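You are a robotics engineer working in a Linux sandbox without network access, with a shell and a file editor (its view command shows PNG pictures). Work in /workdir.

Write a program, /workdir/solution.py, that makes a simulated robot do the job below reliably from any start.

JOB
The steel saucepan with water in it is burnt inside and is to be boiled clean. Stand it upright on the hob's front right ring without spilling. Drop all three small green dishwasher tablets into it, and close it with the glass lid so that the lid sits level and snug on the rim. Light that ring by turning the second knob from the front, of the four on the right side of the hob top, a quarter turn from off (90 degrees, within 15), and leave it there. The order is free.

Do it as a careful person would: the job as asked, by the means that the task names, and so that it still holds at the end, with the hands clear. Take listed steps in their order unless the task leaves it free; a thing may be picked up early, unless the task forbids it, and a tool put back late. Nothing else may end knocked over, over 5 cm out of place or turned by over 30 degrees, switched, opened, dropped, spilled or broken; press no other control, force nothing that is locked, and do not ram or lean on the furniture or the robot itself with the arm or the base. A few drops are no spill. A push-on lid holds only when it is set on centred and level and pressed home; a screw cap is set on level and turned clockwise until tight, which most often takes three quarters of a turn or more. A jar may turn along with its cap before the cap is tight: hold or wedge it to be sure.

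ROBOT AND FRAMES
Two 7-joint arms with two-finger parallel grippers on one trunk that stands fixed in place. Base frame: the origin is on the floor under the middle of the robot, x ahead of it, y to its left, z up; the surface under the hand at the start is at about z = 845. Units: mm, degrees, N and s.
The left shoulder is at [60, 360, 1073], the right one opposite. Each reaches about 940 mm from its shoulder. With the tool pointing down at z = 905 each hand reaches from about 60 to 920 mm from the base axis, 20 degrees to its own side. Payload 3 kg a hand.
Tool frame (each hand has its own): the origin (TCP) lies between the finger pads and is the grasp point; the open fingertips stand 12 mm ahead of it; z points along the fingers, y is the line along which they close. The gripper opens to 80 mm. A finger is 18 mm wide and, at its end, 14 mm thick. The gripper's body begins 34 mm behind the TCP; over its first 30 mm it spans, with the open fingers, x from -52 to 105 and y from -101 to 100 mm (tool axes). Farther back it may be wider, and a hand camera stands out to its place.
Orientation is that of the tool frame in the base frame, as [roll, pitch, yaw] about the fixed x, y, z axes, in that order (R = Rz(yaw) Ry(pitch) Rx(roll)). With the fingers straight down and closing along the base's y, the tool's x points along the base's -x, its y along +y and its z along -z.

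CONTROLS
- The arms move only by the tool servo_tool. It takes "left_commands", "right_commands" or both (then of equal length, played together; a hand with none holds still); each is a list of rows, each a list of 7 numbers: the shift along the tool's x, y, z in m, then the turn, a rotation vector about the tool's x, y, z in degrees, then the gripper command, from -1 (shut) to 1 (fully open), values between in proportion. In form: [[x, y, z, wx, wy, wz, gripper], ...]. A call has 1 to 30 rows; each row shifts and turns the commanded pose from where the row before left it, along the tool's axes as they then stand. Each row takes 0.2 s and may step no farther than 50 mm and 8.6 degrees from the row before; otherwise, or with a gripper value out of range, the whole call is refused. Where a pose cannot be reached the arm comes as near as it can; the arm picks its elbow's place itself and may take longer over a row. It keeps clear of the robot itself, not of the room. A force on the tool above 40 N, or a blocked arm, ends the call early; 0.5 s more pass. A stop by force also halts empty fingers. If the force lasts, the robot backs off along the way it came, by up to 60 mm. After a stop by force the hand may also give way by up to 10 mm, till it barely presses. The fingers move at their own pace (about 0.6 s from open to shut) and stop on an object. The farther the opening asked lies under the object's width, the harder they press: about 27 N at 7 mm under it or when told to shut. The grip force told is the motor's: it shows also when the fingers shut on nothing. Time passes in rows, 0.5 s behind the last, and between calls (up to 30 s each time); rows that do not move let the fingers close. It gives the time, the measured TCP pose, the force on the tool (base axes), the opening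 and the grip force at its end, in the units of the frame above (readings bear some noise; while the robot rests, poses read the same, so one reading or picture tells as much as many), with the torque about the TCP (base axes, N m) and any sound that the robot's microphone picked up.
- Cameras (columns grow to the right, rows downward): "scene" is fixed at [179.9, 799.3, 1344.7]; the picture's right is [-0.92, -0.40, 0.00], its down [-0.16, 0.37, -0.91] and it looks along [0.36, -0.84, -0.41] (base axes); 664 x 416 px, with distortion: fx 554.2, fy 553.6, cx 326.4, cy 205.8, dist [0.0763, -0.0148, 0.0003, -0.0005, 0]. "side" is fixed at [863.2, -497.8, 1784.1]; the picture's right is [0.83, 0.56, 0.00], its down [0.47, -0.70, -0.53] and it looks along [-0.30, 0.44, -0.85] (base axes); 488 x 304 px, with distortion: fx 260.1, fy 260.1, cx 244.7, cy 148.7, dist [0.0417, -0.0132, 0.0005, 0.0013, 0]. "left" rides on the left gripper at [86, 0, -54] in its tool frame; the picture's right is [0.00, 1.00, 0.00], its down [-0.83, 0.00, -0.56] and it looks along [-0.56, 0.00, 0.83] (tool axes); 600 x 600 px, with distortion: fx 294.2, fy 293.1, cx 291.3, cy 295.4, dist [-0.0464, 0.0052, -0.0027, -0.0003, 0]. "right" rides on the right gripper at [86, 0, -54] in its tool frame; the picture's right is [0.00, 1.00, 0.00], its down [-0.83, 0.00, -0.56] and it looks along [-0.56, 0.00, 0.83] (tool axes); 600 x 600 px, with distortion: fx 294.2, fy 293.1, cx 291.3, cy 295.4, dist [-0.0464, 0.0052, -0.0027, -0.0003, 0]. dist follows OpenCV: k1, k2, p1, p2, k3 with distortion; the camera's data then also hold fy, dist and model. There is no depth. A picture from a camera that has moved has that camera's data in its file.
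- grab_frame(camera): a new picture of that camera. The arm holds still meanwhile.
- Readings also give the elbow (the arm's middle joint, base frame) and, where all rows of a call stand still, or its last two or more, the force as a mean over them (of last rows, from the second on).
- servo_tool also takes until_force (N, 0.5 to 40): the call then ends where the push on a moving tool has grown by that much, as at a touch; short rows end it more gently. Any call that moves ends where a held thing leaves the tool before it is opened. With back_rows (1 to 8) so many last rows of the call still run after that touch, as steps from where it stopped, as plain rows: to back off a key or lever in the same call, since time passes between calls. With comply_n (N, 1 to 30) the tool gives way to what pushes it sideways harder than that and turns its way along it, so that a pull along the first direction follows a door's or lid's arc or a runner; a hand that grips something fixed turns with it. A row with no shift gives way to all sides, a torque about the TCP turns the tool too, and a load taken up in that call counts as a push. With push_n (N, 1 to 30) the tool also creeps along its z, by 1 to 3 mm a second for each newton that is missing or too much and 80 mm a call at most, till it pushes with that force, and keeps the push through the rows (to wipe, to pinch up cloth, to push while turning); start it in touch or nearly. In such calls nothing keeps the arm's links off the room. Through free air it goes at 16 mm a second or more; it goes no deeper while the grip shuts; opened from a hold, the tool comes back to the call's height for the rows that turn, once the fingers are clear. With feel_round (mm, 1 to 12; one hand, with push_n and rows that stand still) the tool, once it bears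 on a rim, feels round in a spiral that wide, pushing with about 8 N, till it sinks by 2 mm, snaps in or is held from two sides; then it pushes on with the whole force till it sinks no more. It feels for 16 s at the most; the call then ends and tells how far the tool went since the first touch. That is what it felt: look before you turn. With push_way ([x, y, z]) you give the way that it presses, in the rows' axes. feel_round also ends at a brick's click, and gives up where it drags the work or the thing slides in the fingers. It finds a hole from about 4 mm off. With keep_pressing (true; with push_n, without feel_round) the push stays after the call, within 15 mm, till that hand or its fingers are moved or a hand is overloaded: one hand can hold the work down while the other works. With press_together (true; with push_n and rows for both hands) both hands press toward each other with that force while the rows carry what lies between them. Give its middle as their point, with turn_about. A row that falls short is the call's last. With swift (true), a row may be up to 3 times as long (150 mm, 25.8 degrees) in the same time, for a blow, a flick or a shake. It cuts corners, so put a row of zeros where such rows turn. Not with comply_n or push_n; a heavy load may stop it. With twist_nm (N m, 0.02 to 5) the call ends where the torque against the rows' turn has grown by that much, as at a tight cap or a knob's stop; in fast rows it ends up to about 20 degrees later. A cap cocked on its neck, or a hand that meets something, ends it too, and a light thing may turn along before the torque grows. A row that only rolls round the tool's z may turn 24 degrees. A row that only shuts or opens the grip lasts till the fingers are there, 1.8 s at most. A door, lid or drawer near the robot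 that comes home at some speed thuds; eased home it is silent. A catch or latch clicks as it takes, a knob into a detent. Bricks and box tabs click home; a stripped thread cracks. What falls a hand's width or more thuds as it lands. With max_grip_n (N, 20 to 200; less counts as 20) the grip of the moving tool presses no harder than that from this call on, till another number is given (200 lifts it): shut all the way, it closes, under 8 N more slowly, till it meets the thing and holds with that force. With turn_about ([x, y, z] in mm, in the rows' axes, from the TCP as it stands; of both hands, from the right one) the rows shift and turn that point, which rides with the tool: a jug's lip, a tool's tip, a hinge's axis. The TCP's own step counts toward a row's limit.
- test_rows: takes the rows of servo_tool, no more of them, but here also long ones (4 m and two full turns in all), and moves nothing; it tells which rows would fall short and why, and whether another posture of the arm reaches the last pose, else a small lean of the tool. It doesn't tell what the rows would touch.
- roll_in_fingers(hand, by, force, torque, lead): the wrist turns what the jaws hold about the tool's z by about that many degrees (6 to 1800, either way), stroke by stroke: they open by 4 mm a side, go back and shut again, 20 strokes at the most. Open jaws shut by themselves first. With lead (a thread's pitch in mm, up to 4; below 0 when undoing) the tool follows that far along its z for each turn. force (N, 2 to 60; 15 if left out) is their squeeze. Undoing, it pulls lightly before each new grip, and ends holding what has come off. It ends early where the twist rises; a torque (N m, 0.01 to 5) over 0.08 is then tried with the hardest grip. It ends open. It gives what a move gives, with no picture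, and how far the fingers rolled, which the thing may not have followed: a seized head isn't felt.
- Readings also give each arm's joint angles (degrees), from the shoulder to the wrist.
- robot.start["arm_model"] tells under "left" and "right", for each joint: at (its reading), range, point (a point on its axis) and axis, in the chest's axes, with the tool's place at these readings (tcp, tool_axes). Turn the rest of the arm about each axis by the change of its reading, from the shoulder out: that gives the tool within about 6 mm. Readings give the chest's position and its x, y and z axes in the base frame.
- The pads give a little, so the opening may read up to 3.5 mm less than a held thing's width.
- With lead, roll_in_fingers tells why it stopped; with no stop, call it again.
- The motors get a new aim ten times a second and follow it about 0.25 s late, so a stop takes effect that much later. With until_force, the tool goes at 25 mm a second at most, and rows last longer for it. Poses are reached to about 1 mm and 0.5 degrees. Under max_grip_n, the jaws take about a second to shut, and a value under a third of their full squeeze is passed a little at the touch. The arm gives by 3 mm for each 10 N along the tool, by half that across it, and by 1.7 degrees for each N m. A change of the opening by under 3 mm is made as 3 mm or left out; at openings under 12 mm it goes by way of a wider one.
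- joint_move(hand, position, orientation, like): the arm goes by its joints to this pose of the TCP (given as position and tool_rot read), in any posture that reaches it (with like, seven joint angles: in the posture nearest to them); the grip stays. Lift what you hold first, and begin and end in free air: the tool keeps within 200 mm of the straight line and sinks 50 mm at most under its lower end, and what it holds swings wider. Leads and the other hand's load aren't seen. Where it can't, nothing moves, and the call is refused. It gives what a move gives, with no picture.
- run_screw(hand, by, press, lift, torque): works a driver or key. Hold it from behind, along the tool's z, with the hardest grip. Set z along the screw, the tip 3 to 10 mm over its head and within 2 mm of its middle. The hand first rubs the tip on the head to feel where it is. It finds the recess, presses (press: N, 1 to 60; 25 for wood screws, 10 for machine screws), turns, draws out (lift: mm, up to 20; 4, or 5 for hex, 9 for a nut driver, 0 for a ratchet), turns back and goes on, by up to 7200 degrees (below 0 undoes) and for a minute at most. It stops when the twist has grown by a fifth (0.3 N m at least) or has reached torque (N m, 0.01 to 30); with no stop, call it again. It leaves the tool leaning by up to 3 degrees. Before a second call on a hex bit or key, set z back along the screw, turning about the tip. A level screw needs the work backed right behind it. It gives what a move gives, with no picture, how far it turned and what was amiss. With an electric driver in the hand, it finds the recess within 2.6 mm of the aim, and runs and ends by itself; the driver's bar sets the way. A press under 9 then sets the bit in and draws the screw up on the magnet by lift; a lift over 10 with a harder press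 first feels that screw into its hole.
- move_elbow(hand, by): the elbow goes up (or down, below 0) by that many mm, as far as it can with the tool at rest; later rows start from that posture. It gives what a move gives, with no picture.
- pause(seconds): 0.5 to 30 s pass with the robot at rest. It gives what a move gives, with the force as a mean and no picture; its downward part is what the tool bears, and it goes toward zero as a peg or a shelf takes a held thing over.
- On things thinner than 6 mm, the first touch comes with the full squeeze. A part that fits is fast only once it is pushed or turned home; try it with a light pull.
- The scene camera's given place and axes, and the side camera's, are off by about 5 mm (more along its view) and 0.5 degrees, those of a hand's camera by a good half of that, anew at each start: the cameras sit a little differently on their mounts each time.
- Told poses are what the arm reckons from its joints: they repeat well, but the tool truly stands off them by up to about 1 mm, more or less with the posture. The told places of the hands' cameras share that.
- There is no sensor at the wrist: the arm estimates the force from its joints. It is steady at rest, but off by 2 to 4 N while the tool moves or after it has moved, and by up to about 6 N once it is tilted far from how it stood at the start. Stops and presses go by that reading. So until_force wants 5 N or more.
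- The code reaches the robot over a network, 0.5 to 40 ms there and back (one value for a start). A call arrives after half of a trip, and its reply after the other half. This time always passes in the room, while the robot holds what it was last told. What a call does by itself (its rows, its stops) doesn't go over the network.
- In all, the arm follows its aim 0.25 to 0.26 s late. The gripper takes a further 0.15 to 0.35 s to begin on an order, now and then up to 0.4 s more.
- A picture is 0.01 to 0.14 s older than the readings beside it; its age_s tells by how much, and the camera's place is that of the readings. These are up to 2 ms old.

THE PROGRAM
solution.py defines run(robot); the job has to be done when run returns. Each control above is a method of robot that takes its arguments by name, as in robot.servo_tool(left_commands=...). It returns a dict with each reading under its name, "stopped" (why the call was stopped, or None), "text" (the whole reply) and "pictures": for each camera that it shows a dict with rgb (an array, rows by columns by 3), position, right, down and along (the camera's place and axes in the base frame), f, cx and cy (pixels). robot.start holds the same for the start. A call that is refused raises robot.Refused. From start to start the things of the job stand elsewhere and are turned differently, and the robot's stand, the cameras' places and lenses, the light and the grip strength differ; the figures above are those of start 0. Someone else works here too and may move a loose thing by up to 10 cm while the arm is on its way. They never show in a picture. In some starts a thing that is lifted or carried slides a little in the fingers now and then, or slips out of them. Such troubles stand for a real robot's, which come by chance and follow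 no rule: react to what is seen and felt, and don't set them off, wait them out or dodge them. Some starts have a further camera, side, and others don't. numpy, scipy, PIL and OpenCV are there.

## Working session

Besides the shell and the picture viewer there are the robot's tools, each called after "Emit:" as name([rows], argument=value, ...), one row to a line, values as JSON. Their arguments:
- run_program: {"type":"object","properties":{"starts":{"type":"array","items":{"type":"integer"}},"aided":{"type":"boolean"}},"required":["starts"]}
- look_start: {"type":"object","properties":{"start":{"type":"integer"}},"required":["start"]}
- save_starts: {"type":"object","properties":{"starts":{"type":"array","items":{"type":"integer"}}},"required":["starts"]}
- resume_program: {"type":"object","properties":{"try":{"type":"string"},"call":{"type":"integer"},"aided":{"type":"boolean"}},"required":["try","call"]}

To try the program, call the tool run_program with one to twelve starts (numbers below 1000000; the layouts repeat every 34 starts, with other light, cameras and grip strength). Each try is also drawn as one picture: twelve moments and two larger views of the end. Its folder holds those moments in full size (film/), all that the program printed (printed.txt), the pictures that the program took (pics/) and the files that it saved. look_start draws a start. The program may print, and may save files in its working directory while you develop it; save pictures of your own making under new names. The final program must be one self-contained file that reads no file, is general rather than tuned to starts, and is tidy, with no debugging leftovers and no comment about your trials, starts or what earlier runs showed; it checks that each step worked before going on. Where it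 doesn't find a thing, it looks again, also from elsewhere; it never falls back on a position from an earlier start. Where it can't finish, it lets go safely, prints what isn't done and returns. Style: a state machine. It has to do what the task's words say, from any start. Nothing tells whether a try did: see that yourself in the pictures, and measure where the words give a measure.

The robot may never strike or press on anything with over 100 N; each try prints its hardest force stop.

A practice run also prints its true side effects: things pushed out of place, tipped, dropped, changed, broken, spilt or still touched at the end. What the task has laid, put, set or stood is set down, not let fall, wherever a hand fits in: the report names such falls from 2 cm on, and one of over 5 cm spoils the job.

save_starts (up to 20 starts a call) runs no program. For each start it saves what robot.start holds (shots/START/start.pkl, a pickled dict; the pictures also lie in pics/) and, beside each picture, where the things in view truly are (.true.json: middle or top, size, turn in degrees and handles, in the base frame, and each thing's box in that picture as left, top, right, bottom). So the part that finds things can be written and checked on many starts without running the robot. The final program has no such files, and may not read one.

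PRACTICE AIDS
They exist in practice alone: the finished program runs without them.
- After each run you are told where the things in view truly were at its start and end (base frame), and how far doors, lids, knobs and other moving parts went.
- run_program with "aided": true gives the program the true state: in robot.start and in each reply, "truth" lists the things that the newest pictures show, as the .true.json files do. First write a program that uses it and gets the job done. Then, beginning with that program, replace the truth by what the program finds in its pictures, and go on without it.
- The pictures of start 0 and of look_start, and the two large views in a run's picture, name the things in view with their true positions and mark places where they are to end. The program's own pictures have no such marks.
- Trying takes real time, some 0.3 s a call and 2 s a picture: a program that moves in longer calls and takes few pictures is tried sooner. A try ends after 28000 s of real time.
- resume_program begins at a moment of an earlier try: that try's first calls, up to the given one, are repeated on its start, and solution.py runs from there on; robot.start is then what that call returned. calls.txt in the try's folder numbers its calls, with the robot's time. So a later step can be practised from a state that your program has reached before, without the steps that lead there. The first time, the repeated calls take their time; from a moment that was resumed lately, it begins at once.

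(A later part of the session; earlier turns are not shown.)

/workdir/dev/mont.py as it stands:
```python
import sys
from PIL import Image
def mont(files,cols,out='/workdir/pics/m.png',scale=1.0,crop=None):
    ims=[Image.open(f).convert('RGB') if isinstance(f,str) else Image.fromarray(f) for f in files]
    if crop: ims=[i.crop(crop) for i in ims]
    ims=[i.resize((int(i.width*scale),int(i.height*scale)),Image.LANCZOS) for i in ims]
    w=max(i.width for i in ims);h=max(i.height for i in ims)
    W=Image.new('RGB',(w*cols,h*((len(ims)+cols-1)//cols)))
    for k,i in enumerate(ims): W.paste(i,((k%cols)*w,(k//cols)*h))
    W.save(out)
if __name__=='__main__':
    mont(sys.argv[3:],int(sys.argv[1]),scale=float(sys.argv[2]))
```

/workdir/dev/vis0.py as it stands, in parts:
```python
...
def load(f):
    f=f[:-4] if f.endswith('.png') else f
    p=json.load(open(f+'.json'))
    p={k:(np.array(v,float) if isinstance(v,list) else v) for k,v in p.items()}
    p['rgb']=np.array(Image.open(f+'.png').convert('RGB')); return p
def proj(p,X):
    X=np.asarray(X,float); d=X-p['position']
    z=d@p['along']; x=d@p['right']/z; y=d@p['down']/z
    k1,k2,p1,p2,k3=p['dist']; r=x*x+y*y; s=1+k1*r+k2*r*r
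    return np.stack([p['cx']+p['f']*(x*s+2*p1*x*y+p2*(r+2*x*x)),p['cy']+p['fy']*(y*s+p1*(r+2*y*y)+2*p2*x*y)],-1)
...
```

```bash
cd /workdir/dev; cat > p1_head.py <<'E'
"""Boil the saucepan clean: tablets in, ring lit, pan on the ring, lid on.

All places come from the two hand cameras. Lengths are mm, angles degrees, and
heights in the constants are above the worktop.
"""
import itertools
from dataclasses import dataclass

import cv2
import numpy as np
from scipy import ndimage
from scipy.optimize import least_squares
from scipy.signal import fftconvolve
from scipy.spatial.transform import Rotation

WORKTOP = 845.0                     # nominal height; the survey measures it

PAN_R, PAN_WALL_R, PAN_H = 89.0, 81.5, 97.0
HANDLE_END, HANDLE_H, HANDLE_W = 265.0, 85.0, 22.0
TABLET_W, TABLET_L, TABLET_H = 26.0, 36.0, 14.0
LID_R = 87.5
LID_KNOB_R, LID_KNOB_H = 20.0, 44.0  # the knob's middle above the lid's steel band
TRIVET_BAND_H = 28.0                # the band's height while the lid lies on its trivet
BURNER_R, BURNER_H, SUPPORT_H = 36.0, 36.0, 48.0
KNOB_R, KNOB_BASE_H, KNOB_TOP_H, KNOB_PITCH = 19.5, 19.0, 33.0, 80.5

UP = np.array([0.0, 0.0, 1.0])


def unit(angle):
    """Horizontal unit vector(s) at this angle from the base's x."""
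    a = np.radians(angle)
    return np.stack([np.cos(a), np.sin(a), np.zeros_like(a)], -1)


def bearing(vector):
    return np.degrees(np.arctan2(vector[1], vector[0]))


def wrap(angle, period=360.0):
    return (angle + period / 2) % period - period / 2


def at_height(point, z):
    return np.array([point[0], point[1], z], float)


def gap_xy(a, b):
    return np.hypot(a[..., 0] - b[..., 0], a[..., 1] - b[..., 1])


E
cat > p2_view.py <<'E'
# ---------------------------------------------------------------- pictures

class Camera:
    """What is learnt about a hand camera: its mounting error and its colour cast."""

    def __init__(self):
        self.error = np.zeros(6)    # shift (mm) and turn (degrees) in its own axes
        self.white = np.ones(3, np.float32)


class View:
    """One picture of a hand camera, with the geometry to measure in it."""

    def __init__(self, picture, camera, finger_gap):
        self.camera = camera
        self.raw = np.asarray(picture["rgb"], np.float32) + 4
        self.told_position = np.asarray(picture["position"], float)
        self.told_axes = np.array([picture[k] for k in ("right", "down", "along")], float).T
        self.focal = np.array([picture["f"], picture.get("fy", picture["f"])])
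        self.centre = np.array([picture["cx"], picture["cy"]])
        self.dist = np.asarray(picture.get("dist", np.zeros(5)), float)
        rows, cols = np.indices(self.raw.shape[:2])
        x, y = (cols - self.centre[0]) / self.focal[0], (rows - self.centre[1]) / self.focal[1]
        between_fingers = (abs(x) < finger_gap / 200 - 0.06) & (y < 0.68)
        self.clear = ((y < 0.25) | between_fingers).astype(np.float32)

    @property
    def rgb(self):
        return self.raw / self.camera.white

    @property
    def position(self):
        return self.told_position + self.told_axes @ self.camera.error[:3]

    @property
    def axes(self):
        return self.told_axes @ Rotation.from_rotvec(self.camera.error[3:], degrees=True).as_matrix()

    def project(self, points):
        local = (np.asarray(points, float) - self.position) @ self.axes
        depth = np.maximum(local[..., 2], 1e-3)
        x, y = np.clip(local[..., 0] / depth, -2, 2), np.clip(local[..., 1] / depth, -2, 2)
        k1, k2, p1, p2, k3 = self.dist
        r = x * x + y * y
        s = 1 + r * (k1 + r * (k2 + r * k3))
        bent = np.stack([x * s + 2 * p1 * x * y + p2 * (r + 2 * x * x),
                         y * s + p1 * (r + 2 * y * y) + 2 * p2 * x * y], -1)
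        return self.centre + self.focal * bent

    def rays(self, pixels):
        bent = (np.asarray(pixels, float).reshape(-1, 1, 2) - self.centre) / self.focal
        flat = cv2.undistortPoints(bent, np.eye(3), self.dist).reshape(-1, 2)
        return np.c_[flat, np.ones(len(flat))] @ self.axes.T

    def on_level(self, pixels, z):
        rays = self.rays(pixels)
        return self.position + rays * ((z - self.position[2]) / rays[:, 2])[:, None]

    def sample(self, points):
        """Colours at a 2-D array of points, and where the picture shows them."""
        pixels = self.project(points).astype(np.float32)
        colours = cv2.remap(self.rgb, pixels, None, cv2.INTER_LINEAR, borderMode=cv2.BORDER_REPLICATE)
        return colours, cv2.remap(self.clear, pixels, None, cv2.INTER_LINEAR) > 0.99


class Grid:
    """A level raster over a part of the base frame; rows run along x."""

    def __init__(self, low, high, step):
        self.low, self.step = np.array(low[:2], float), step
        axes = [np.arange(low[k], high[k], step) for k in (0, 1)]
        self.xy = np.stack(np.meshgrid(*axes, indexing="ij"), -1)
        self.shape = self.xy.shape[:2]

    @classmethod
    def around(cls, point, reach, step):
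        return cls(np.asarray(point[:2]) - reach, np.asarray(point[:2]) + reach, step)

    def points(self, z):
        return np.dstack([self.xy, np.full(self.shape, z)])

    def read(self, image, points):
        cells = np.rint((points[..., :2] - self.low) / self.step).astype(int)
        cells = np.clip(cells, 0, np.array(self.shape) - 1)
        return image[cells[..., 0], cells[..., 1]]

    def best(self, score, z):
        cell = np.unravel_index(np.argmax(score), self.shape)
        return at_height(self.xy[cell], z), score[cell]


def woodiness(rgb):
    """1 on the orange worktop, 0 on grey, green and black things."""
    red, green, blue = np.moveaxis(np.log(rgb + 4), -1, 0)
    return np.clip((red - blue - 0.3) / 0.35, 0, 1) * np.clip((red - green - 0.05) / 0.12, 0, 1)


def greenness(rgb):
    red, green, blue = np.moveaxis(np.log(rgb), -1, 0)
    return np.minimum(green - red + 0.04, (green - blue) * 0.6)


def edge_directions(rgb, seen):
    """Edges as complex numbers: twice their normal's angle, 1 long where they are distinct."""
    tone = cv2.GaussianBlur(np.log(rgb + 10), (0, 0), 0.8)
    gx, gy = np.gradient(tone, axis=(0, 1))
    field = ((gx + 1j * gy) ** 2).sum(-1) / ((gx ** 2 + gy ** 2).sum(-1) + 0.012)
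    return field * ndimage.binary_erosion(seen, iterations=2)


def ring_kernel(inner, outer, step):
    """Mean over an annulus, and the doubled radial direction in it."""
    n = int(outer / step) + 2
    offsets = (np.arange(-n, n + 1)[:, None] + 1j * np.arange(-n, n + 1)) * step
    weight = np.clip(np.minimum(abs(offsets) - inner, outer - abs(offsets)) / step + 0.5, 0, 1)
    return weight / weight.sum(), np.exp(2j * np.angle(offsets))


def ring_mean(image, grid, inner, outer):
    return fftconvolve(image, ring_kernel(inner, outer, grid.step)[0], "same")


def circle_score(view, grid, z, radius):
    """For each cell: the share of a circle round it that runs along edges."""
    weight, radial = ring_kernel(radius - grid.step, radius + grid.step, grid.step)
    return fftconvolve(edge_directions(*view.sample(grid.points(z))), weight * radial.conj(), "same").real


def darkness(view, grid, z):
    rgb, seen = view.sample(grid.points(z))
    tone = rgb.mean(-1) / np.median(view.rgb.mean(-1))
    return np.clip((0.6 - tone) / 0.25, 0, 1) * seen


def edge_points(view, centre, radius, reach, normal=UP):
    """Pixels of the sharpest edge within `reach` of a circle, and their share of all looked for."""
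    first = np.cross([0, 1, 0], normal)
    first /= np.linalg.norm(first)
    turn = np.linspace(0, 2 * np.pi, 120, endpoint=False)[:, None]
    spokes = np.cos(turn) * first + np.sin(turn) * np.cross(normal, first)
    radii = radius + np.arange(-reach - 1, reach + 1.01, 0.2)
    rgb, seen = view.sample(centre + spokes[:, None] * radii[:, None])
    tone = ndimage.gaussian_filter(np.log(rgb + 10), (0.6, 2, 0), order=(0, 1, 0), mode=("wrap", "nearest", "nearest"))
    slope = np.linalg.norm(tone, axis=-1) / 0.2
    peak = slope.argmax(1)
    good = seen.all(1) & (peak > 2) & (peak < len(radii) - 3) & (slope.max(1) > 0.05)
    return view.project(centre + spokes[good] * radii[peak[good], None]), good.mean()


def fit_circle(view, centre, radius):
    """Refine a level circle in one view: (centre, radius, share of it that lies on an edge)."""
    centre = np.array(centre, float)
    for reach in (2.5, 1.5, 1.0):
        pixels, share = edge_points(view, centre, radius, reach)
        if share < 0.25:
            return centre, radius, 0.0
        points = view.on_level(pixels, centre[2])
        fit = least_squares(lambda q: gap_xy(points, q) - q[2], [*centre[:2], radius], loss="cauchy", f_scale=0.4)
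        centre[:2], radius = fit.x[:2], fit.x[2]
    return centre, radius, share * np.mean(abs(fit.fun) < 0.9)


def match_grain(first, second, grid, z):
    """Pixel pairs where two views show the same piece of wood grain."""
    half, play = 16, 8
    plans, wood = [], True
    for view in (first, second):
        rgb, seen = view.sample(grid.points(z))
        tone = np.log(rgb[..., 1])
        plans.append(cv2.GaussianBlur(tone, (0, 0), 0.8) - cv2.GaussianBlur(tone, (0, 0), 3))
        wood = wood & seen & (woodiness(cv2.blur(rgb, (3, 3))) > 0.7)
    wood = ndimage.minimum_filter(wood, 2 * half + 6, mode="constant")
    here, there = [], []
    for row, col in np.argwhere(wood[::14, ::14]) * 14:
        top, left, size = row - half - play, col - half - play, 2 * (half + play) + 1
        window = plans[1][max(top, 0):top + size, max(left, 0):left + size]
        if window.shape != (size, size):
            continue
        patch = plans[0][row - half:row + half + 1, col - half:col + half + 1]
        match = cv2.matchTemplate(window, patch, cv2.TM_CCOEFF_NORMED)
        i, j = np.unravel_index(match.argmax(), match.shape)
        if match[i, j] < 0.55 or not (0 < i < 2 * play and 0 < j < 2 * play):
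            continue
        local = match[i - 1:i + 2, j - 1:j + 2]
        slope = np.array([local[2, 1] - local[0, 1], local[1, 2] - local[1, 0]]) / 2
        mixed = (local[2, 2] + local[0, 0] - local[0, 2] - local[2, 0]) / 4
        bend = np.array([[local[2, 1] + local[0, 1] - 2 * local[1, 1], mixed],
                         [mixed, local[1, 2] + local[1, 0] - 2 * local[1, 1]]])
        fine = -np.linalg.lstsq(bend, slope, rcond=None)[0]
        if abs(fine).max() < 1:
            here.append(at_height(grid.xy[row, col], z))
            there.append(at_height(grid.xy[row, col] + (fine + [i - play, j - play]) * grid.step, z))
    return (first.project(here), second.project(there)) if here else None


def calibrate(views, cameras, z):
    """Find the cameras' mounting errors and the worktop's height from its grain seen twice."""
    grid = Grid((250, -800), (900, 350), 1.25)
    pairs = [(a, b, match_grain(a, b, grid, z)) for a, b in itertools.combinations(views, 2)]
    pairs = [pair for pair in pairs if pair[2] is not None]
    spread = np.r_[np.tile([2, 2, 2, 0.3, 0.3, 0.3], len(cameras)), 2]

    def misfit(values):
        for camera, error in zip(cameras, values[:-1].reshape(-1, 6)):
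            camera.error = error
        level = z + values[-1]
        misses = [(a.on_level(pa, level) - b.on_level(pb, level))[:, :2].ravel() / np.sqrt(len(pa) + 10) * 4
                  for a, b, (pa, pb) in pairs]
        return np.concatenate(misses + [values / spread * 0.3])

    values = least_squares(misfit, np.zeros(len(spread)), loss="soft_l1", f_scale=0.3, x_scale=spread).x
    misfit(values)
    return z + values[-1]


E
cat > dv.py <<'E'
import json,glob,os,time
from PIL import Image
exec(open('/workdir/dev/p1_head.py').read()+open('/workdir/dev/p2_view.py').read()+(open('/workdir/dev/p3_find.py').read() if os.path.exists('/workdir/dev/p3_find.py') else ''))
from mont import mont
from vis0 import load
np.set_printoptions(precision=1,suppress=True,linewidth=200)
def truth(s):
    d={}
    for f in glob.glob(f'/workdir/shots/{s%34}/pics/*.true.json'):
        for t in json.load(open(f))['things']: d[(t['name'],tuple(t.get('centre',t.get('top'))))]=t
    T=list(d.values()); g=lambda n:[t for t in T if t['name']==n]
    p=g('saucepan')[0]
    return dict(pan=np.array(p['centre'])-83*unit(float(p['yaw'])),yaw=p['yaw'],ring=np.array(g('front right ring')[0]['top']),lid=np.array(g('saucepan lid')[0]['centre']),tabs=[(np.array(t['centre']),t['yaw']) for t in g('dishwasher tablet')],knob=np.array(g('front right hob knob')[0]['centre']))
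def white(v):
    px=np.r_[v.raw[460:475,75:95].reshape(-1,3),v.raw[460:475,490:510].reshape(-1,3)]
    w=np.median(px,0); return (w/w.mean()).astype('f4')
def views(d,n=99):
    cams={'left':Camera(),'right':Camera()}; V=[]
    for h in cams: cams[h].white=white(View(load(f'{d}/pics/000_{h}'),cams[h],80))
    for f in sorted(glob.glob(d+'/pics/*.png')):
        h=f[:-4].split('_')[-1]
        if h in cams and '/000_' not in f and len(V)<n: V.append(View(load(f),cams[h],80)); V[-1].name=os.path.basename(f)[:-4]
    return V,cams
def u8(x): return np.clip(x,0,255).astype('u1')
E
cat > t.py <<'E'
from dv import *
for d in sorted(glob.glob('../runs/008_*')):
    s=int(d.split('start')[1]); T=truth(s); V,cams=views(d)
    def ev():
        o=[]
        for v in V:
            c,r,q=fit_circle(v,at_height(T['ring'],881),36)
            if q>.5:o.append(f"ring{v.name[4]} {c[:2]-T['ring'][:2]} {r:.1f}")
        for v in V:
            g=Grid.around(T['pan'],110,1.5); sc=circle_score(v,g,942,89); c,_=g.best(sc,942)
            c,r,q=fit_circle(v,c,89)
            if q>.5:o.append(f"pan{v.name[4]} {c[:2]-T['pan'][:2]} {r:.1f}")
        print('   ',' | '.join(o))
    ev()
    t=time.time(); g=Grid((250, -800), (900, 350), 1.25)
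    n=[(lambda m:0 if m is None else len(m[0]))(match_grain(a,b,g,845)) for a,b in itertools.combinations(V,2)]
    t=time.time(); z=calibrate(V,list(cams.values()),845); print(s,n,round(z,1),cams['left'].error,cams['right'].error,round(time.time()-t,1))
    ev()
E
python3 t.py
```

```text
    ringl [-2.3  0. ] 35.3 | ringr [ 1.  -1.2] 37.2 | ringl [ 0.9 -4. ] 35.6 | panr [1.7 9. ] 88.4 | panr [1.3 3.3] 87.1 | panr [-1.3 -1.4] 88.6
12 [9, 0, 0, 4, 161, 183, 91, 257, 45, 55] 844.9 [-2.7  0.2 -1.9 -0.   0.2 -0.1] [-3.9 -2.  -3.1  0.1  0.  -0.1] 5.8
    ringl [-3.2 -0.5] 36.5 | ringl [-1.1 -2.4] 35.8 | panr [-0.4  2.9] 89.0 | panr [ 1.2 -1.2] 87.6 | panr [ 2.8 -0.4] 89.1
    ringl [-3.   1.8] 36.5 | panr [ 2.  -2.6] 86.7 | panr [7.3 1.6] 86.7
14 [25, 0, 0, 11, 134, 264, 180, 345, 53, 119] 842.5 [ 1.7 -0.7  2.4 -0.2 -0.2 -0.1] [-0.6  0.4 -2.5 -0.  -0.   0.1] 6.6
    ringl [-1.6  2.1] 36.2 | panr [1.  7.1] 86.8 | panr [ 1.6 -2. ] 87.4
    ringl [-2.7  1.6] 35.8 | panr [-3.1 -0.1] 86.7 | panr [-1.4 -7.4] 88.0 | panr [4.7 0.2] 87.7
19 [56, 0, 6, 41, 191, 206, 205, 390, 49, 108] 843.8 [-3.5 -0.2 -0.9 -0.3  0.2  0.2] [1.6 2.2 0.8 0.1 0.2 0.1] 7.3
    ringl [-0.9 -0.1] 36.0 | panr [-2.2  3. ] 87.8 | panr [-1.4 -4.1] 88.0 | panr [ 1.7 -1.1] 87.7
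    ringl [-3.1 -3.9] 36.6 | panr [4.5 1.2] 87.7 | panr [-0.2  1.7] 89.8 | panl [ 2.  12.7] 87.1
2 [35, 1, 8, 8, 217, 258, 58, 358, 40, 120] 844.7 [ 4.2  0.4 -1.5 -0.2 -0.  -0.2] [-0.1 -0.4  1.7  0.5  0.  -0.2] 7.2
    ringl [-1.6 -1. ] 36.6 | panr [2.5 1.3] 87.1 | panr [ 4.9 -2.3] 88.0 | panl [4.4 6.3] 88.3
    ringl [-1.9 -0.3] 36.8 | ringl [0.8 0.2] 37.7 | panr [1.4 2.2] 87.4 | panr [-0.8 -3.9] 87.7 | panr [2.8 0.1] 88.2
25 [1, 0, 0, 0, 169, 130, 88, 291, 55, 40] 845.5 [-0.3 -0.6  1.3 -0.2  0.1 -0.1] [-1.1 -0.7 -0.9 -0.1  0.2  0.3] 5.8
    ringl [-0.9 -0.2] 36.7 | ringl [ 1.3 -0.7] 37.4 | panr [0.5 2.4] 87.4 | panr [-0.3 -2.2] 88.5 | panr [2.5 0.2] 88.5
    ringl [-1. -2.] 36.9 | panr [3.9 6. ] 88.7 | panr [1.3 0.4] 88.5 | panr [ 2.  -0.3] 89.0
9 [13, 0, 0, 6, 124, 282, 176, 317, 31, 145] 844.5 [ 0.1 -3.4  2.8 -0.3  0.2 -0. ] [-2.4 -2.1 -1.3 -0.1  0.1  0.3] 7.1
    ringl [-1.7 -0.7] 36.6 | panr [0.9 4.6] 88.5 | panr [ 1.4 -1.2] 88.9 | panr [4.1 1.3] 89.1
```

```bash
cd /workdir/dev; cat > t.py <<'E'
from dv import *
import pickle
cache={}
for d in sorted(glob.glob('../runs/008_*')):
    s=int(d.split('start')[1]); T=truth(s); V,cams=views(d)
    z=calibrate(V,list(cams.values()),845); cache[s]=(z,{h:c.error for h,c in cams.items()})
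    for name,c0,r0,z0 in (('pan',T['pan'],89,938),('lid',T['lid'],87.5,873),('burner',T['ring'],36,880)):
        obs=[]
        for v in V:
            g=Grid.around(c0,r0+15,1.); sc=circle_score(v,g,z0,r0)*(gap_xy(g.xy,c0)<7); c,_=g.best(sc,z0)
            c,r,q=fit_circle(v,c,r0)
            if q>.4: obs.append((v,edge_points(v,c,r,1.0)[0]))
        if len(obs)<2: continue
        f=least_squares(lambda q:np.concatenate([gap_xy(v.on_level(p,q[2]),q)-q[3] for v,p in obs]),[*c0[:2],z0,r0],loss='cauchy',f_scale=.5)
        print(s,name,len(obs),f.x[:2]-c0[:2],'z',f.x[2].round(1),'z-table',(f.x[2]-z).round(1),'r',f.x[3].round(1),np.median(abs(f.fun)).round(2))
pickle.dump(cache,open('cal008.pkl','wb'))
ims=[]
for f,zs in (('004_start0/pics/013_left',(854,864,878)),('005_start0/pics/044_left',(854,864,878))):
    v=View(load('../runs/'+f),Camera(),80)
    for z in zs:
        g=Grid((603,84),(763,164),0.25); im=u8(v.sample(g.points(z))[0]*1.3); im[::40]//=2; im[:,::40]//=2; ims.append(im)
mont(ims,6,scale=1)
E
ls ../runs/005_start0/pics | tail -3; python3 t.py
```

```text
048_scene.png
051_left.json
051_left.png
12 pan 3 [1.1 0.3] z 938.9 z-table 94.0 r 88.9 0.88
12 lid 4 [-0.8  1.5] z 865.3 z-table 20.4 r 87.5 1.2
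12 burner 3 [-1.3 -1.5] z 874.9 z-table 30.0 r 37.1 0.58
14 pan 3 [0.1 2. ] z 935.7 z-table 93.1 r 89.3 0.23
14 lid 3 [0.2 2.2] z 871.2 z-table 28.7 r 89.8 0.64
19 pan 3 [1.3 0.4] z 938.3 z-table 94.5 r 88.3 0.6
19 lid 3 [0.5 0.7] z 872.1 z-table 28.2 r 89.5 0.55
2 pan 3 [1.4 0.3] z 937.5 z-table 92.7 r 89.4 0.43
2 lid 2 [-0.1  2.2] z 869.6 z-table 24.9 r 87.7 0.64
25 pan 3 [0.6 1.2] z 938.3 z-table 92.8 r 89.6 0.29
25 lid 4 [ 0.5 -0.7] z 872.5 z-table 27.0 r 88.5 1.47
25 burner 3 [-0.6 -0. ] z 880.4 z-table 34.9 r 36.7 0.43
9 pan 3 [0.8 1.4] z 938.2 z-table 93.6 r 90.1 0.25
9 lid 4 [0.9 2.1] z 873.7 z-table 29.1 r 89.8 1.09Traceback (most recent call last):
  File "/workdir/dev/t.py", line 19, in <module>
    v=View(load('../runs/'+f),Camera(),80)
           ~~~~^^^^^^^^^^^^^^
  File "/workdir/dev/vis0.py", line 5, in load
    p=json.load(open(f+'.json'))
                ~~~~^^^^^^^^^^^
FileNotFoundError: [Errno 2] No such file or directory: '../runs/005_start0/pics/044_left.json'
```

View /workdir/pics/m.png

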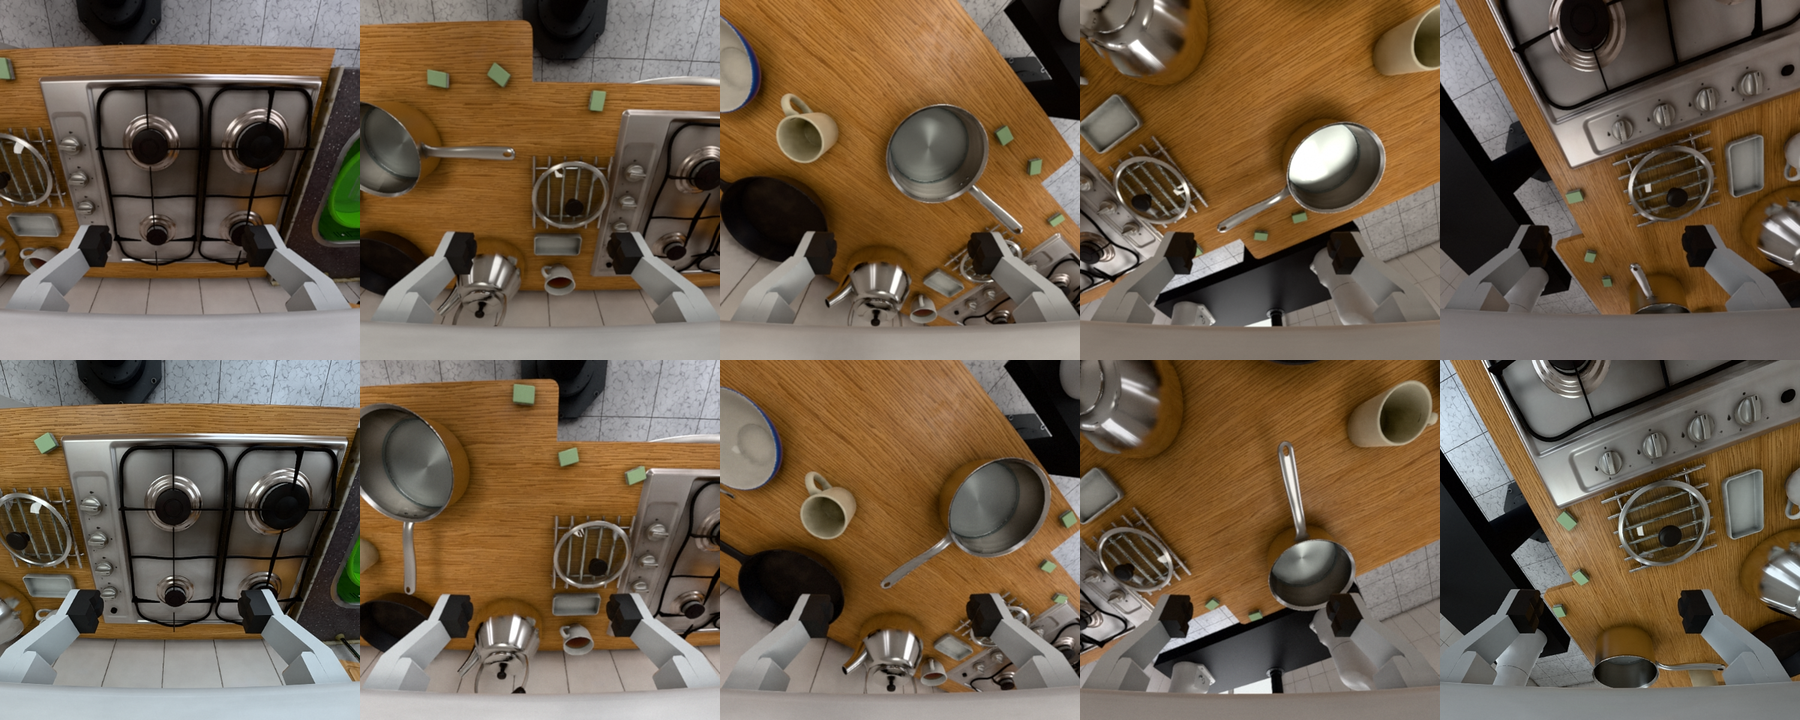

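```bash
cd /workdir/dev; cat > t.py <<'E'
from dv import *
ims=[]
for f,zs in (('004_start0/pics/013_left',(858,868,876)),('005_start0/pics/051_left',(858,868,876))):
    v=View(load('../runs/'+f),Camera(),80); print(v.position)
    for z in zs:
        g=Grid((603,84),(763,164),0.3125); im=u8(v.sample(g.points(z))[0]*1.3); im[::32]//=2; im[:,::32]//=2; ims.append(im)
mont(ims,6,scale=1)
E
python3 t.py
```

```text
[639.1 125.3 972.8]
[ 637.5  124.9 1012.3]
```

View /workdir/pics/m.png

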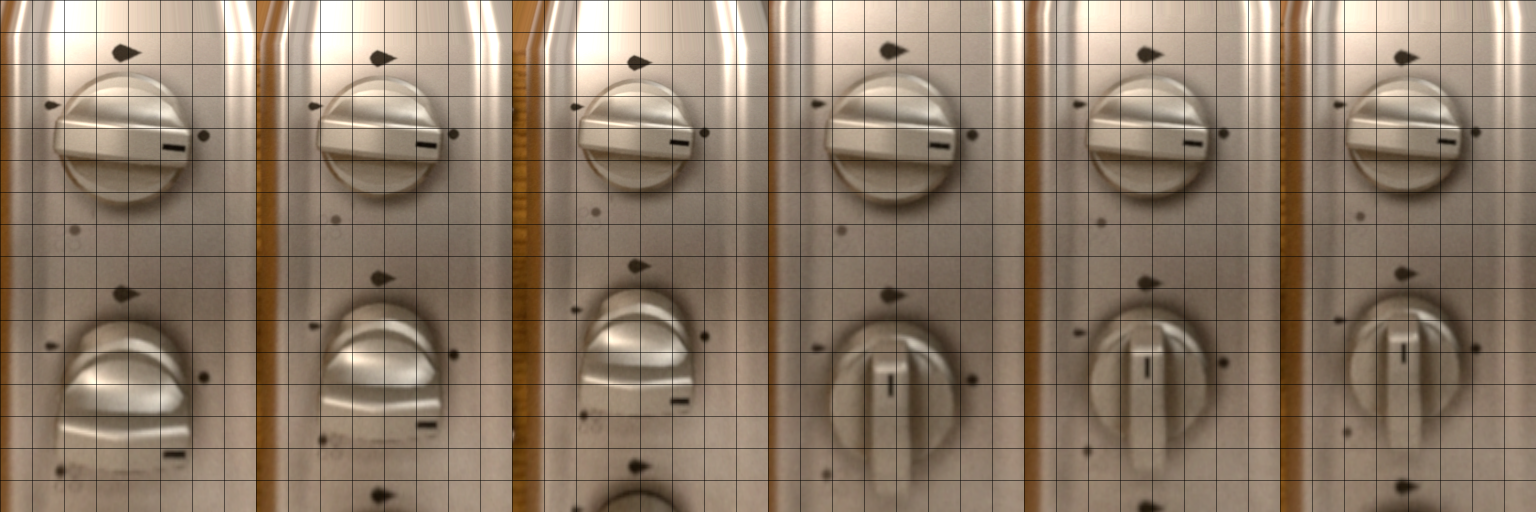

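```bash
cd /workdir/dev; python3 - <<'E'
s=open('p1_head.py').read()
a=s.index('PAN_R,'); b=s.index('UP = ')
s=s[:a]+'''PAN_R, PAN_WALL_R, PAN_H = 89.3, 81.5, 93.5
HANDLE_END, HANDLE_H = 265.0, 85.0
TABLET_W, TABLET_L, TABLET_H = 26.0, 36.0, 14.0
LID_R, LID_KNOB_R = 89.5, 20.0
LID_GRIP = 44.0                     # the lid knob's middle above the edge of the lid's steel band
LID_REST = 28.0                     # that edge while the lid lies on its trivet
BURNER_R, BURNER_H, SUPPORT_H = 36.0, 35.0, 48.0
KNOB_R, KNOB_BASE_H, KNOB_TOP_H, KNOB_PITCH = 19.5, 20.0, 33.0, 80.5

'''+s[b:]
open('p1_head.py','w').write(s)
s=open('p2_view.py').read()
s=s.replace('''def match_grain(''','''def fit_tilted_circle(view, centre, radius):
    """Refine a circle of known radius in space: (centre, normal, share that lies on an edge)."""
    def normal(q):
        return np.r_[q[3:], 1] / np.linalg.norm(np.r_[q[3:], 1])

    def misfit(q, rays):
        depth = (q[:3] - view.position) @ normal(q) / (rays @ normal(q))
        return np.r_[np.linalg.norm(view.position + rays * depth[:, None] - q[:3], axis=1) - radius, q[3:] * 3]

    pose = np.r_[centre, 0, 0]
    for reach in (4, 3, 2, 1.5, 1):
        pixels, share = edge_points(view, pose[:3], radius, reach, normal(pose))
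        if share < 0.25:
            return pose[:3], normal(pose), 0.0
        fit = least_squares(misfit, pose, args=(view.rays(pixels),), loss="cauchy", f_scale=0.4,
                            x_scale=[1, 1, 1, 0.01, 0.01])
        pose = fit.x
    return pose[:3], normal(pose), share * np.mean(abs(fit.fun) < 0.9)


def match_grain(''')
open('p2_view.py','w').write(s)
E
cat > p3_find.py <<'E'
# ------------------------------------------------------------ finding things

@dataclass
class Pan:
    rim: np.ndarray                 # the middle of the rim
    yaw: float                      # the way the handle points

    def on_handle(self, distance):
        return self.rim + distance * unit(self.yaw) + (HANDLE_H - PAN_H) * UP

    def handle_gap(self, points):
        along = np.clip((points[..., :2] - self.rim[:2]) @ unit(self.yaw)[:2], 0, HANDLE_END)
        return gap_xy(points, self.rim + along[..., None] * unit(self.yaw))

    def hides(self, view, points):
        """Which of these points lie behind the pan or its handle in the view."""
        def ray_at(z):
            share = (z - points[..., 2:]) / (view.position[2] - points[..., 2:])
            return points + share * (view.position - points)
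        body = [gap_xy(ray_at(self.rim[2] - depth), self.rim) < PAN_R + 6 for depth in (0, 30, 60, PAN_H)]
        return np.any(body, axis=0) | (self.handle_gap(ray_at(self.rim[2] - 6)) < 20)


@dataclass
class Tablet:
    top: np.ndarray
    yaw: float                      # the way its long side runs
    size: tuple = (TABLET_L, TABLET_W)
    failures: int = 0


@dataclass
class Hob:
    ring: np.ndarray                # the front right ring, on top of the pan support
    knobs: np.ndarray               # the tops of the four knobs, from the front


def find_hob(views, z0):
    """The row of four knobs, and the burner beside the foremost of them."""
    grid = Grid((350, -150), (1050, 650), 1.5)
    round_things = np.max([circle_score(v, grid, z0 + KNOB_BASE_H, KNOB_R) for v in views], axis=0)
    round_things = ndimage.maximum_filter(round_things, 3)
    best = 0.0
    for heading in np.arange(-8.0, 8.1, 1.0):
        steps = np.outer(np.arange(4) * KNOB_PITCH, unit(heading))
        row = np.sort([ndimage.shift(round_things, -step[:2] / grid.step, order=0) for step in steps], axis=0)
        first, score = grid.best(row[:2].mean(0) + 0.1 * row[2:].mean(0), z0 + KNOB_TOP_H)
        if score > best:
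            best, knobs = score, first + steps
    if best < 0.2:
        return None
    grid = Grid.around(knobs[0] + [0, 170, 0], 130, 1.5)
    burners = []
    for view in views:
        dark = darkness(view, grid, z0 + BURNER_H)
        disc = ring_mean(dark, grid, -1, BURNER_R - 3) - ring_mean(dark, grid, BURNER_R + 3, BURNER_R + 14)
        burners.append(grid.best(disc, z0 + SUPPORT_H))
    ring, score = max(burners, key=lambda burner: burner[1])
    return Hob(ring, knobs) if score > 0.5 else None


def read_knob(view, top):
    """A hob knob seen from above: (middle of its top, the way its mark points), or None."""
    base = top + (KNOB_BASE_H - KNOB_TOP_H) * UP
    grid = Grid.around(top, 36, 0.5)
    centre, score = grid.best(circle_score(view, grid, base[2], KNOB_R) * (gap_xy(grid.xy, top) < 10), base[2])
    centre, radius, share = fit_circle(view, centre, KNOB_R)
    if share < 0.3 or abs(radius - KNOB_R) > 2:
        return None
    centre[2] = top[2]
    rgb, _ = view.sample(grid.points(top[2]))
    tone = cv2.GaussianBlur(np.log(rgb.mean(-1)), (0, 0), 1)
    out = gap_xy(grid.xy, centre)
    gx, gy = np.gradient(tone)
    bar = np.degrees(np.angle(-((gx + 1j * gy) ** 2)[out < 13].sum())) / 2
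    mark, depth = grid.best((ndimage.median_filter(tone, 15) - tone) * (out > 8) * (out < 16.5), top[2])
    aside = wrap(bearing(mark - centre) - bar, 180)
    if depth < 0.25 or abs(aside) > 25:
        return None
    return centre, bearing(mark - centre) - aside


def find_handle(view, rim, expected=None):
    """The way the handle points from this rim, and how plainly it shows."""
    yaws = np.arange(0, 360, 0.5) if expected is None else expected + np.arange(-30, 30, 0.5)
    along = np.linspace(112, 240, 33)
    half = np.interp(along, [112, 150, 240], [8.5, 9.5, 12.5])
    axis = rim + (HANDLE_H - PAN_H + 2) * UP + unit(yaws)[:, None] * along[:, None]

    def strip(offset):
        return view.sample(axis + unit(yaws + 90)[:, None] * offset[:, None])

    middle, seen = strip(0 * half)
    sides = []
    for side in (1, -1):
        inner, (outer, seen_outer) = strip(side * (half - 2.5))[0], strip(side * (half + 3))
        step = np.linalg.norm(np.log(inner + 10) - np.log(outer + 10), axis=-1)
        sides.append((np.clip(step / 0.6, 0, 1) * (1 - woodiness(inner)) * (1 - woodiness(middle))
                      * (0.5 + 0.5 * woodiness(outer)) * seen * seen_outer).mean(1))
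    score = ndimage.gaussian_filter1d(np.sqrt(sides[0] * sides[1]), 1, mode="wrap")
    return wrap(yaws[score.argmax()]), score.max()


def find_rim(view, near, reach):
    """The middle of the pan's rim within `reach` of a guess, or None."""
    grid = Grid.around(near, reach + PAN_R + 10, 1.5)
    hollow = 1 - ring_mean(woodiness(view.sample(grid.points(near[2]))[0]), grid, 45, 80)
    score = circle_score(view, grid, near[2], PAN_R) * hollow * (gap_xy(grid.xy, near) < reach)
    rim, radius, share = fit_circle(view, grid.best(score, near[2])[0], PAN_R)
    return rim if share > 0.4 and abs(radius - PAN_R) < 3.5 else None


def find_pan(views, z0):
    """The best of all steel rims of the pan's size with a long handle, or None."""
    grid = Grid((200, -850), (950, 300), 2.5)
    found = []
    for view in views:
        rgb, seen = view.sample(grid.points(z0 + PAN_H))
        hollow = ring_mean((1 - woodiness(rgb)) * seen, grid, 45, 80)
        rim, score = grid.best(circle_score(view, grid, z0 + PAN_H, PAN_R) * hollow, z0 + PAN_H)
        yaw, plain = max((find_handle(v, rim) for v in views), key=lambda handle: handle[1])
        found.append((score * plain, Pan(rim, yaw)))
    score, pan = max(found, key=lambda candidate: candidate[0])
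    return pan if score > 0.08 else None


def find_lid(views, near, reach):
    """The middle of the lid's band: a steel circle with a black knob over its middle, or None."""
    grid = Grid.around(near, reach + LID_R + 10, 2.0)
    found = []
    for view in views:
        dark = darkness(view, grid, near[2] + LID_GRIP)
        knob = ring_mean(dark, grid, -1, LID_KNOB_R - 3) - 0.7 * ring_mean(dark, grid, LID_KNOB_R + 6, LID_KNOB_R + 20)
        band = ndimage.maximum_filter(circle_score(view, grid, near[2], LID_R), 3)
        found.append(grid.best(np.maximum(knob, 0) * band * (gap_xy(grid.xy, near) < reach), near[2]))
    band, score = max(found, key=lambda candidate: candidate[1])
    return band if score > 0.12 else None


def find_tablets(view, grid, z):
    """Green blocks of a tablet's size whose tops lie at about this height."""
    rgb, seen = view.sample(grid.points(z))
    rgb = cv2.GaussianBlur(rgb, (0, 0), 1 / grid.step)
    green = (greenness(rgb) > 0.06) & (rgb[..., 1] > 0.5 * np.median(view.rgb[..., 1]))
    labels, count = ndimage.label(ndimage.binary_opening(green & seen, iterations=round(3 / grid.step)))
    tablets = []
    for label in range(1, count + 1):
        points = grid.xy[labels == label].astype(np.float32)
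        middle, (a, b), angle = cv2.minAreaRect(points)
        a, b = a + grid.step, b + grid.step
        if 16 < min(a, b) < 40 and 24 < max(a, b) < 50 and len(points) * grid.step ** 2 > 0.7 * a * b:
            tablets.append(Tablet(at_height(middle, z), angle if a > b else angle + 90))
    return tablets


E
cat > t.py <<'E'
from dv import *
import pickle
cache=pickle.load(open('cal008.pkl','rb'))
for d in sorted(glob.glob('../runs/008_*')):
    s=int(d.split('start')[1]); T=truth(s); V,cams=views(d); z,e=cache[s]
    for h in cams: cams[h].error=e[h]
    t=time.time(); h=find_hob(V,z); p=find_pan(V,z); l=find_lid(V,np.array([650,0,z+LID_REST]),350)
    print(s,'ring',h.ring-T['ring'],'knob',h.knobs[1]-T['knob'],'pan',(p.rim-T['pan'])[:2],wrap(p.yaw-T['yaw']),'lid',(l-T['lid'])[:2],round(time.time()-t,1))
    g=Grid((200,-850),(950,450),2.)
    o=[]
    for v in V:
        for tb in find_tablets(v,g,z+14):
            c,y=min(T['tabs'],key=lambda t:gap_xy(t[0],tb.top)); o.append(f"{(tb.top-c)[:2].round()}{wrap(tb.yaw-y-90,180):.0f}")
    print('    ',*o)
V,c=views('../runs/007_start0')
for v in V:
    if v.position[2]<1095 and v.position[1]>200 or abs(v.position[2]-1128)<3:
        tcp=v.position+[86,0,-54]; g=Grid.around(tcp,110,1.); c0,sc=g.best(circle_score(v,g,tcp[2]-44,LID_R),tcp[2]-44)
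        c,n,q=fit_tilted_circle(v,c0,LID_R); print(v.name,tcp,c0,c,np.degrees(n[:2]),round(q,2))
    elif v.position[2]>1150:
        g=Grid.around((642,297),110,1.); c0,sc=g.best(circle_score(v,g,987,LID_R),987); c,n,q=fit_tilted_circle(v,c0,LID_R); print(v.name,'high',c,np.degrees(n[:2]),round(q,2),fit_circle(v,c0,LID_R))
for f in ('004_start0/pics/013_left','005_start0/pics/051_left','004_start0/pics/011_left'):
    v=View(load('../runs/'+f),Camera(),80); print([read_knob(v,np.array([x,124,878.])) for x in (643,724)])
E
python3 t.py
```

```text
12 ring [-1.  -9.  -0.1] knob [-3.5 -2.1 13.9] pan [ 0.  -1.5] 0.0 lid [2.5 1.5] 5.0
     [2. 8.]-17 [0. 0.]0 [0. 1.]-0 [ 0. -1.]4 [ 0. -4.]-8 [ 0. -3.]-0 [ 3. -2.]-8 [ 1. -1.]-0 [-6. -7.]-41 [1. 3.]-2 [2. 3.]-0 [2. 1.]4
14 ring [-1.   2.5 -2.5] knob [-2.   0.6 11.5] pan [0.9 1.6] 0.0 lid [2.5 3.5] 5.6
     [-1.  2.]1 [-1.  3.]0 [-2.  2.]-1 [ 0. -1.]1 [-0. -1.]1 [-1. -2.]-3 [ 1. -0.]-1 [1. 0.]-3 [ 1. -0.]0 [1. 5.]-1 [1. 6.]-3 [0. 7.]-9
19 ring [-3.  -1.  -1.2] knob [-2.5  0.  12.8] pan [1.  1.7] 1.5 lid [2.5 1.5] 5.3
     [ 2. -1.]-0 [ 0. -1.]-3 [-1. -0.]-2 [ 1. -4.]-0 [ 3. -3.]-0 [ 2. -3.]-3 [ 1. -2.]0 [3. 2.]-0 [1. 3.]-3 [1. 3.]0
2 ring [-1.  -2.5 -0.3] knob [-2.  -1.4 13.7] pan [ 0.7 -1.2] 0.0 lid [2.5 1.5] 5.3
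     [1. 4.]-5 [ 0. 15.]72 [ 2. -0.]4 [ 1. -1.]-5 [-1.  0.]-0 [ 1. -2.]-0 [10. -6.]-86 [2. 1.]0 [1. 3.]9
25 ring [ 2.5 -1.5  0.5] knob [-3.  -2.  14.5] pan [0.  2.5] 0.0 lid [0.5 1.5] 5.7
     [1. 2.]-1 [1. 2.]-0 [0. 1.]-1 [1. 3.]-1 [ 1. -2.]2 [-3. -6.]13 [ 1. -1.]-1 [4. 0.]11 [2. 5.]-0 [1. 6.]-1 [3. 2.]2
9 ring [-1.   1.  -0.5] knob [-2.   2.  13.5] pan [-0.1  1.8] -0.5 lid [2.5 3.5] 5.8
     [2. 4.]0 [2. 2.]6 [1. 2.]-1 [1. 3.]-1 [ 2. -2.]-1 [ 2. -2.]-1 [2. 0.]6 [ 4. -1.]1 [4. 6.]-5 [3. 4.]0 [3. 2.]-1Traceback (most recent call last):
  File "/workdir/dev/t.py", line 15, in <module>
    V,c=views('../runs/007_start0')
        ~~~~~^^^^^^^^^^^^^^^^^^^^^^
  File "/workdir/dev/dv.py", line 19, in views
    for h in cams: cams[h].white=white(View(load(f'{d}/pics/000_{h}'),cams[h],80))
                                            ~~~~^^^^^^^^^^^^^^^^^^^^^
  File "/workdir/dev/vis0.py", line 5, in load
    p=json.load(open(f+'.json'))
                ~~~~^^^^^^^^^^^
FileNotFoundError: [Errno 2] No such file or directory: '../runs/007_start0/pics/000_left.json'
```

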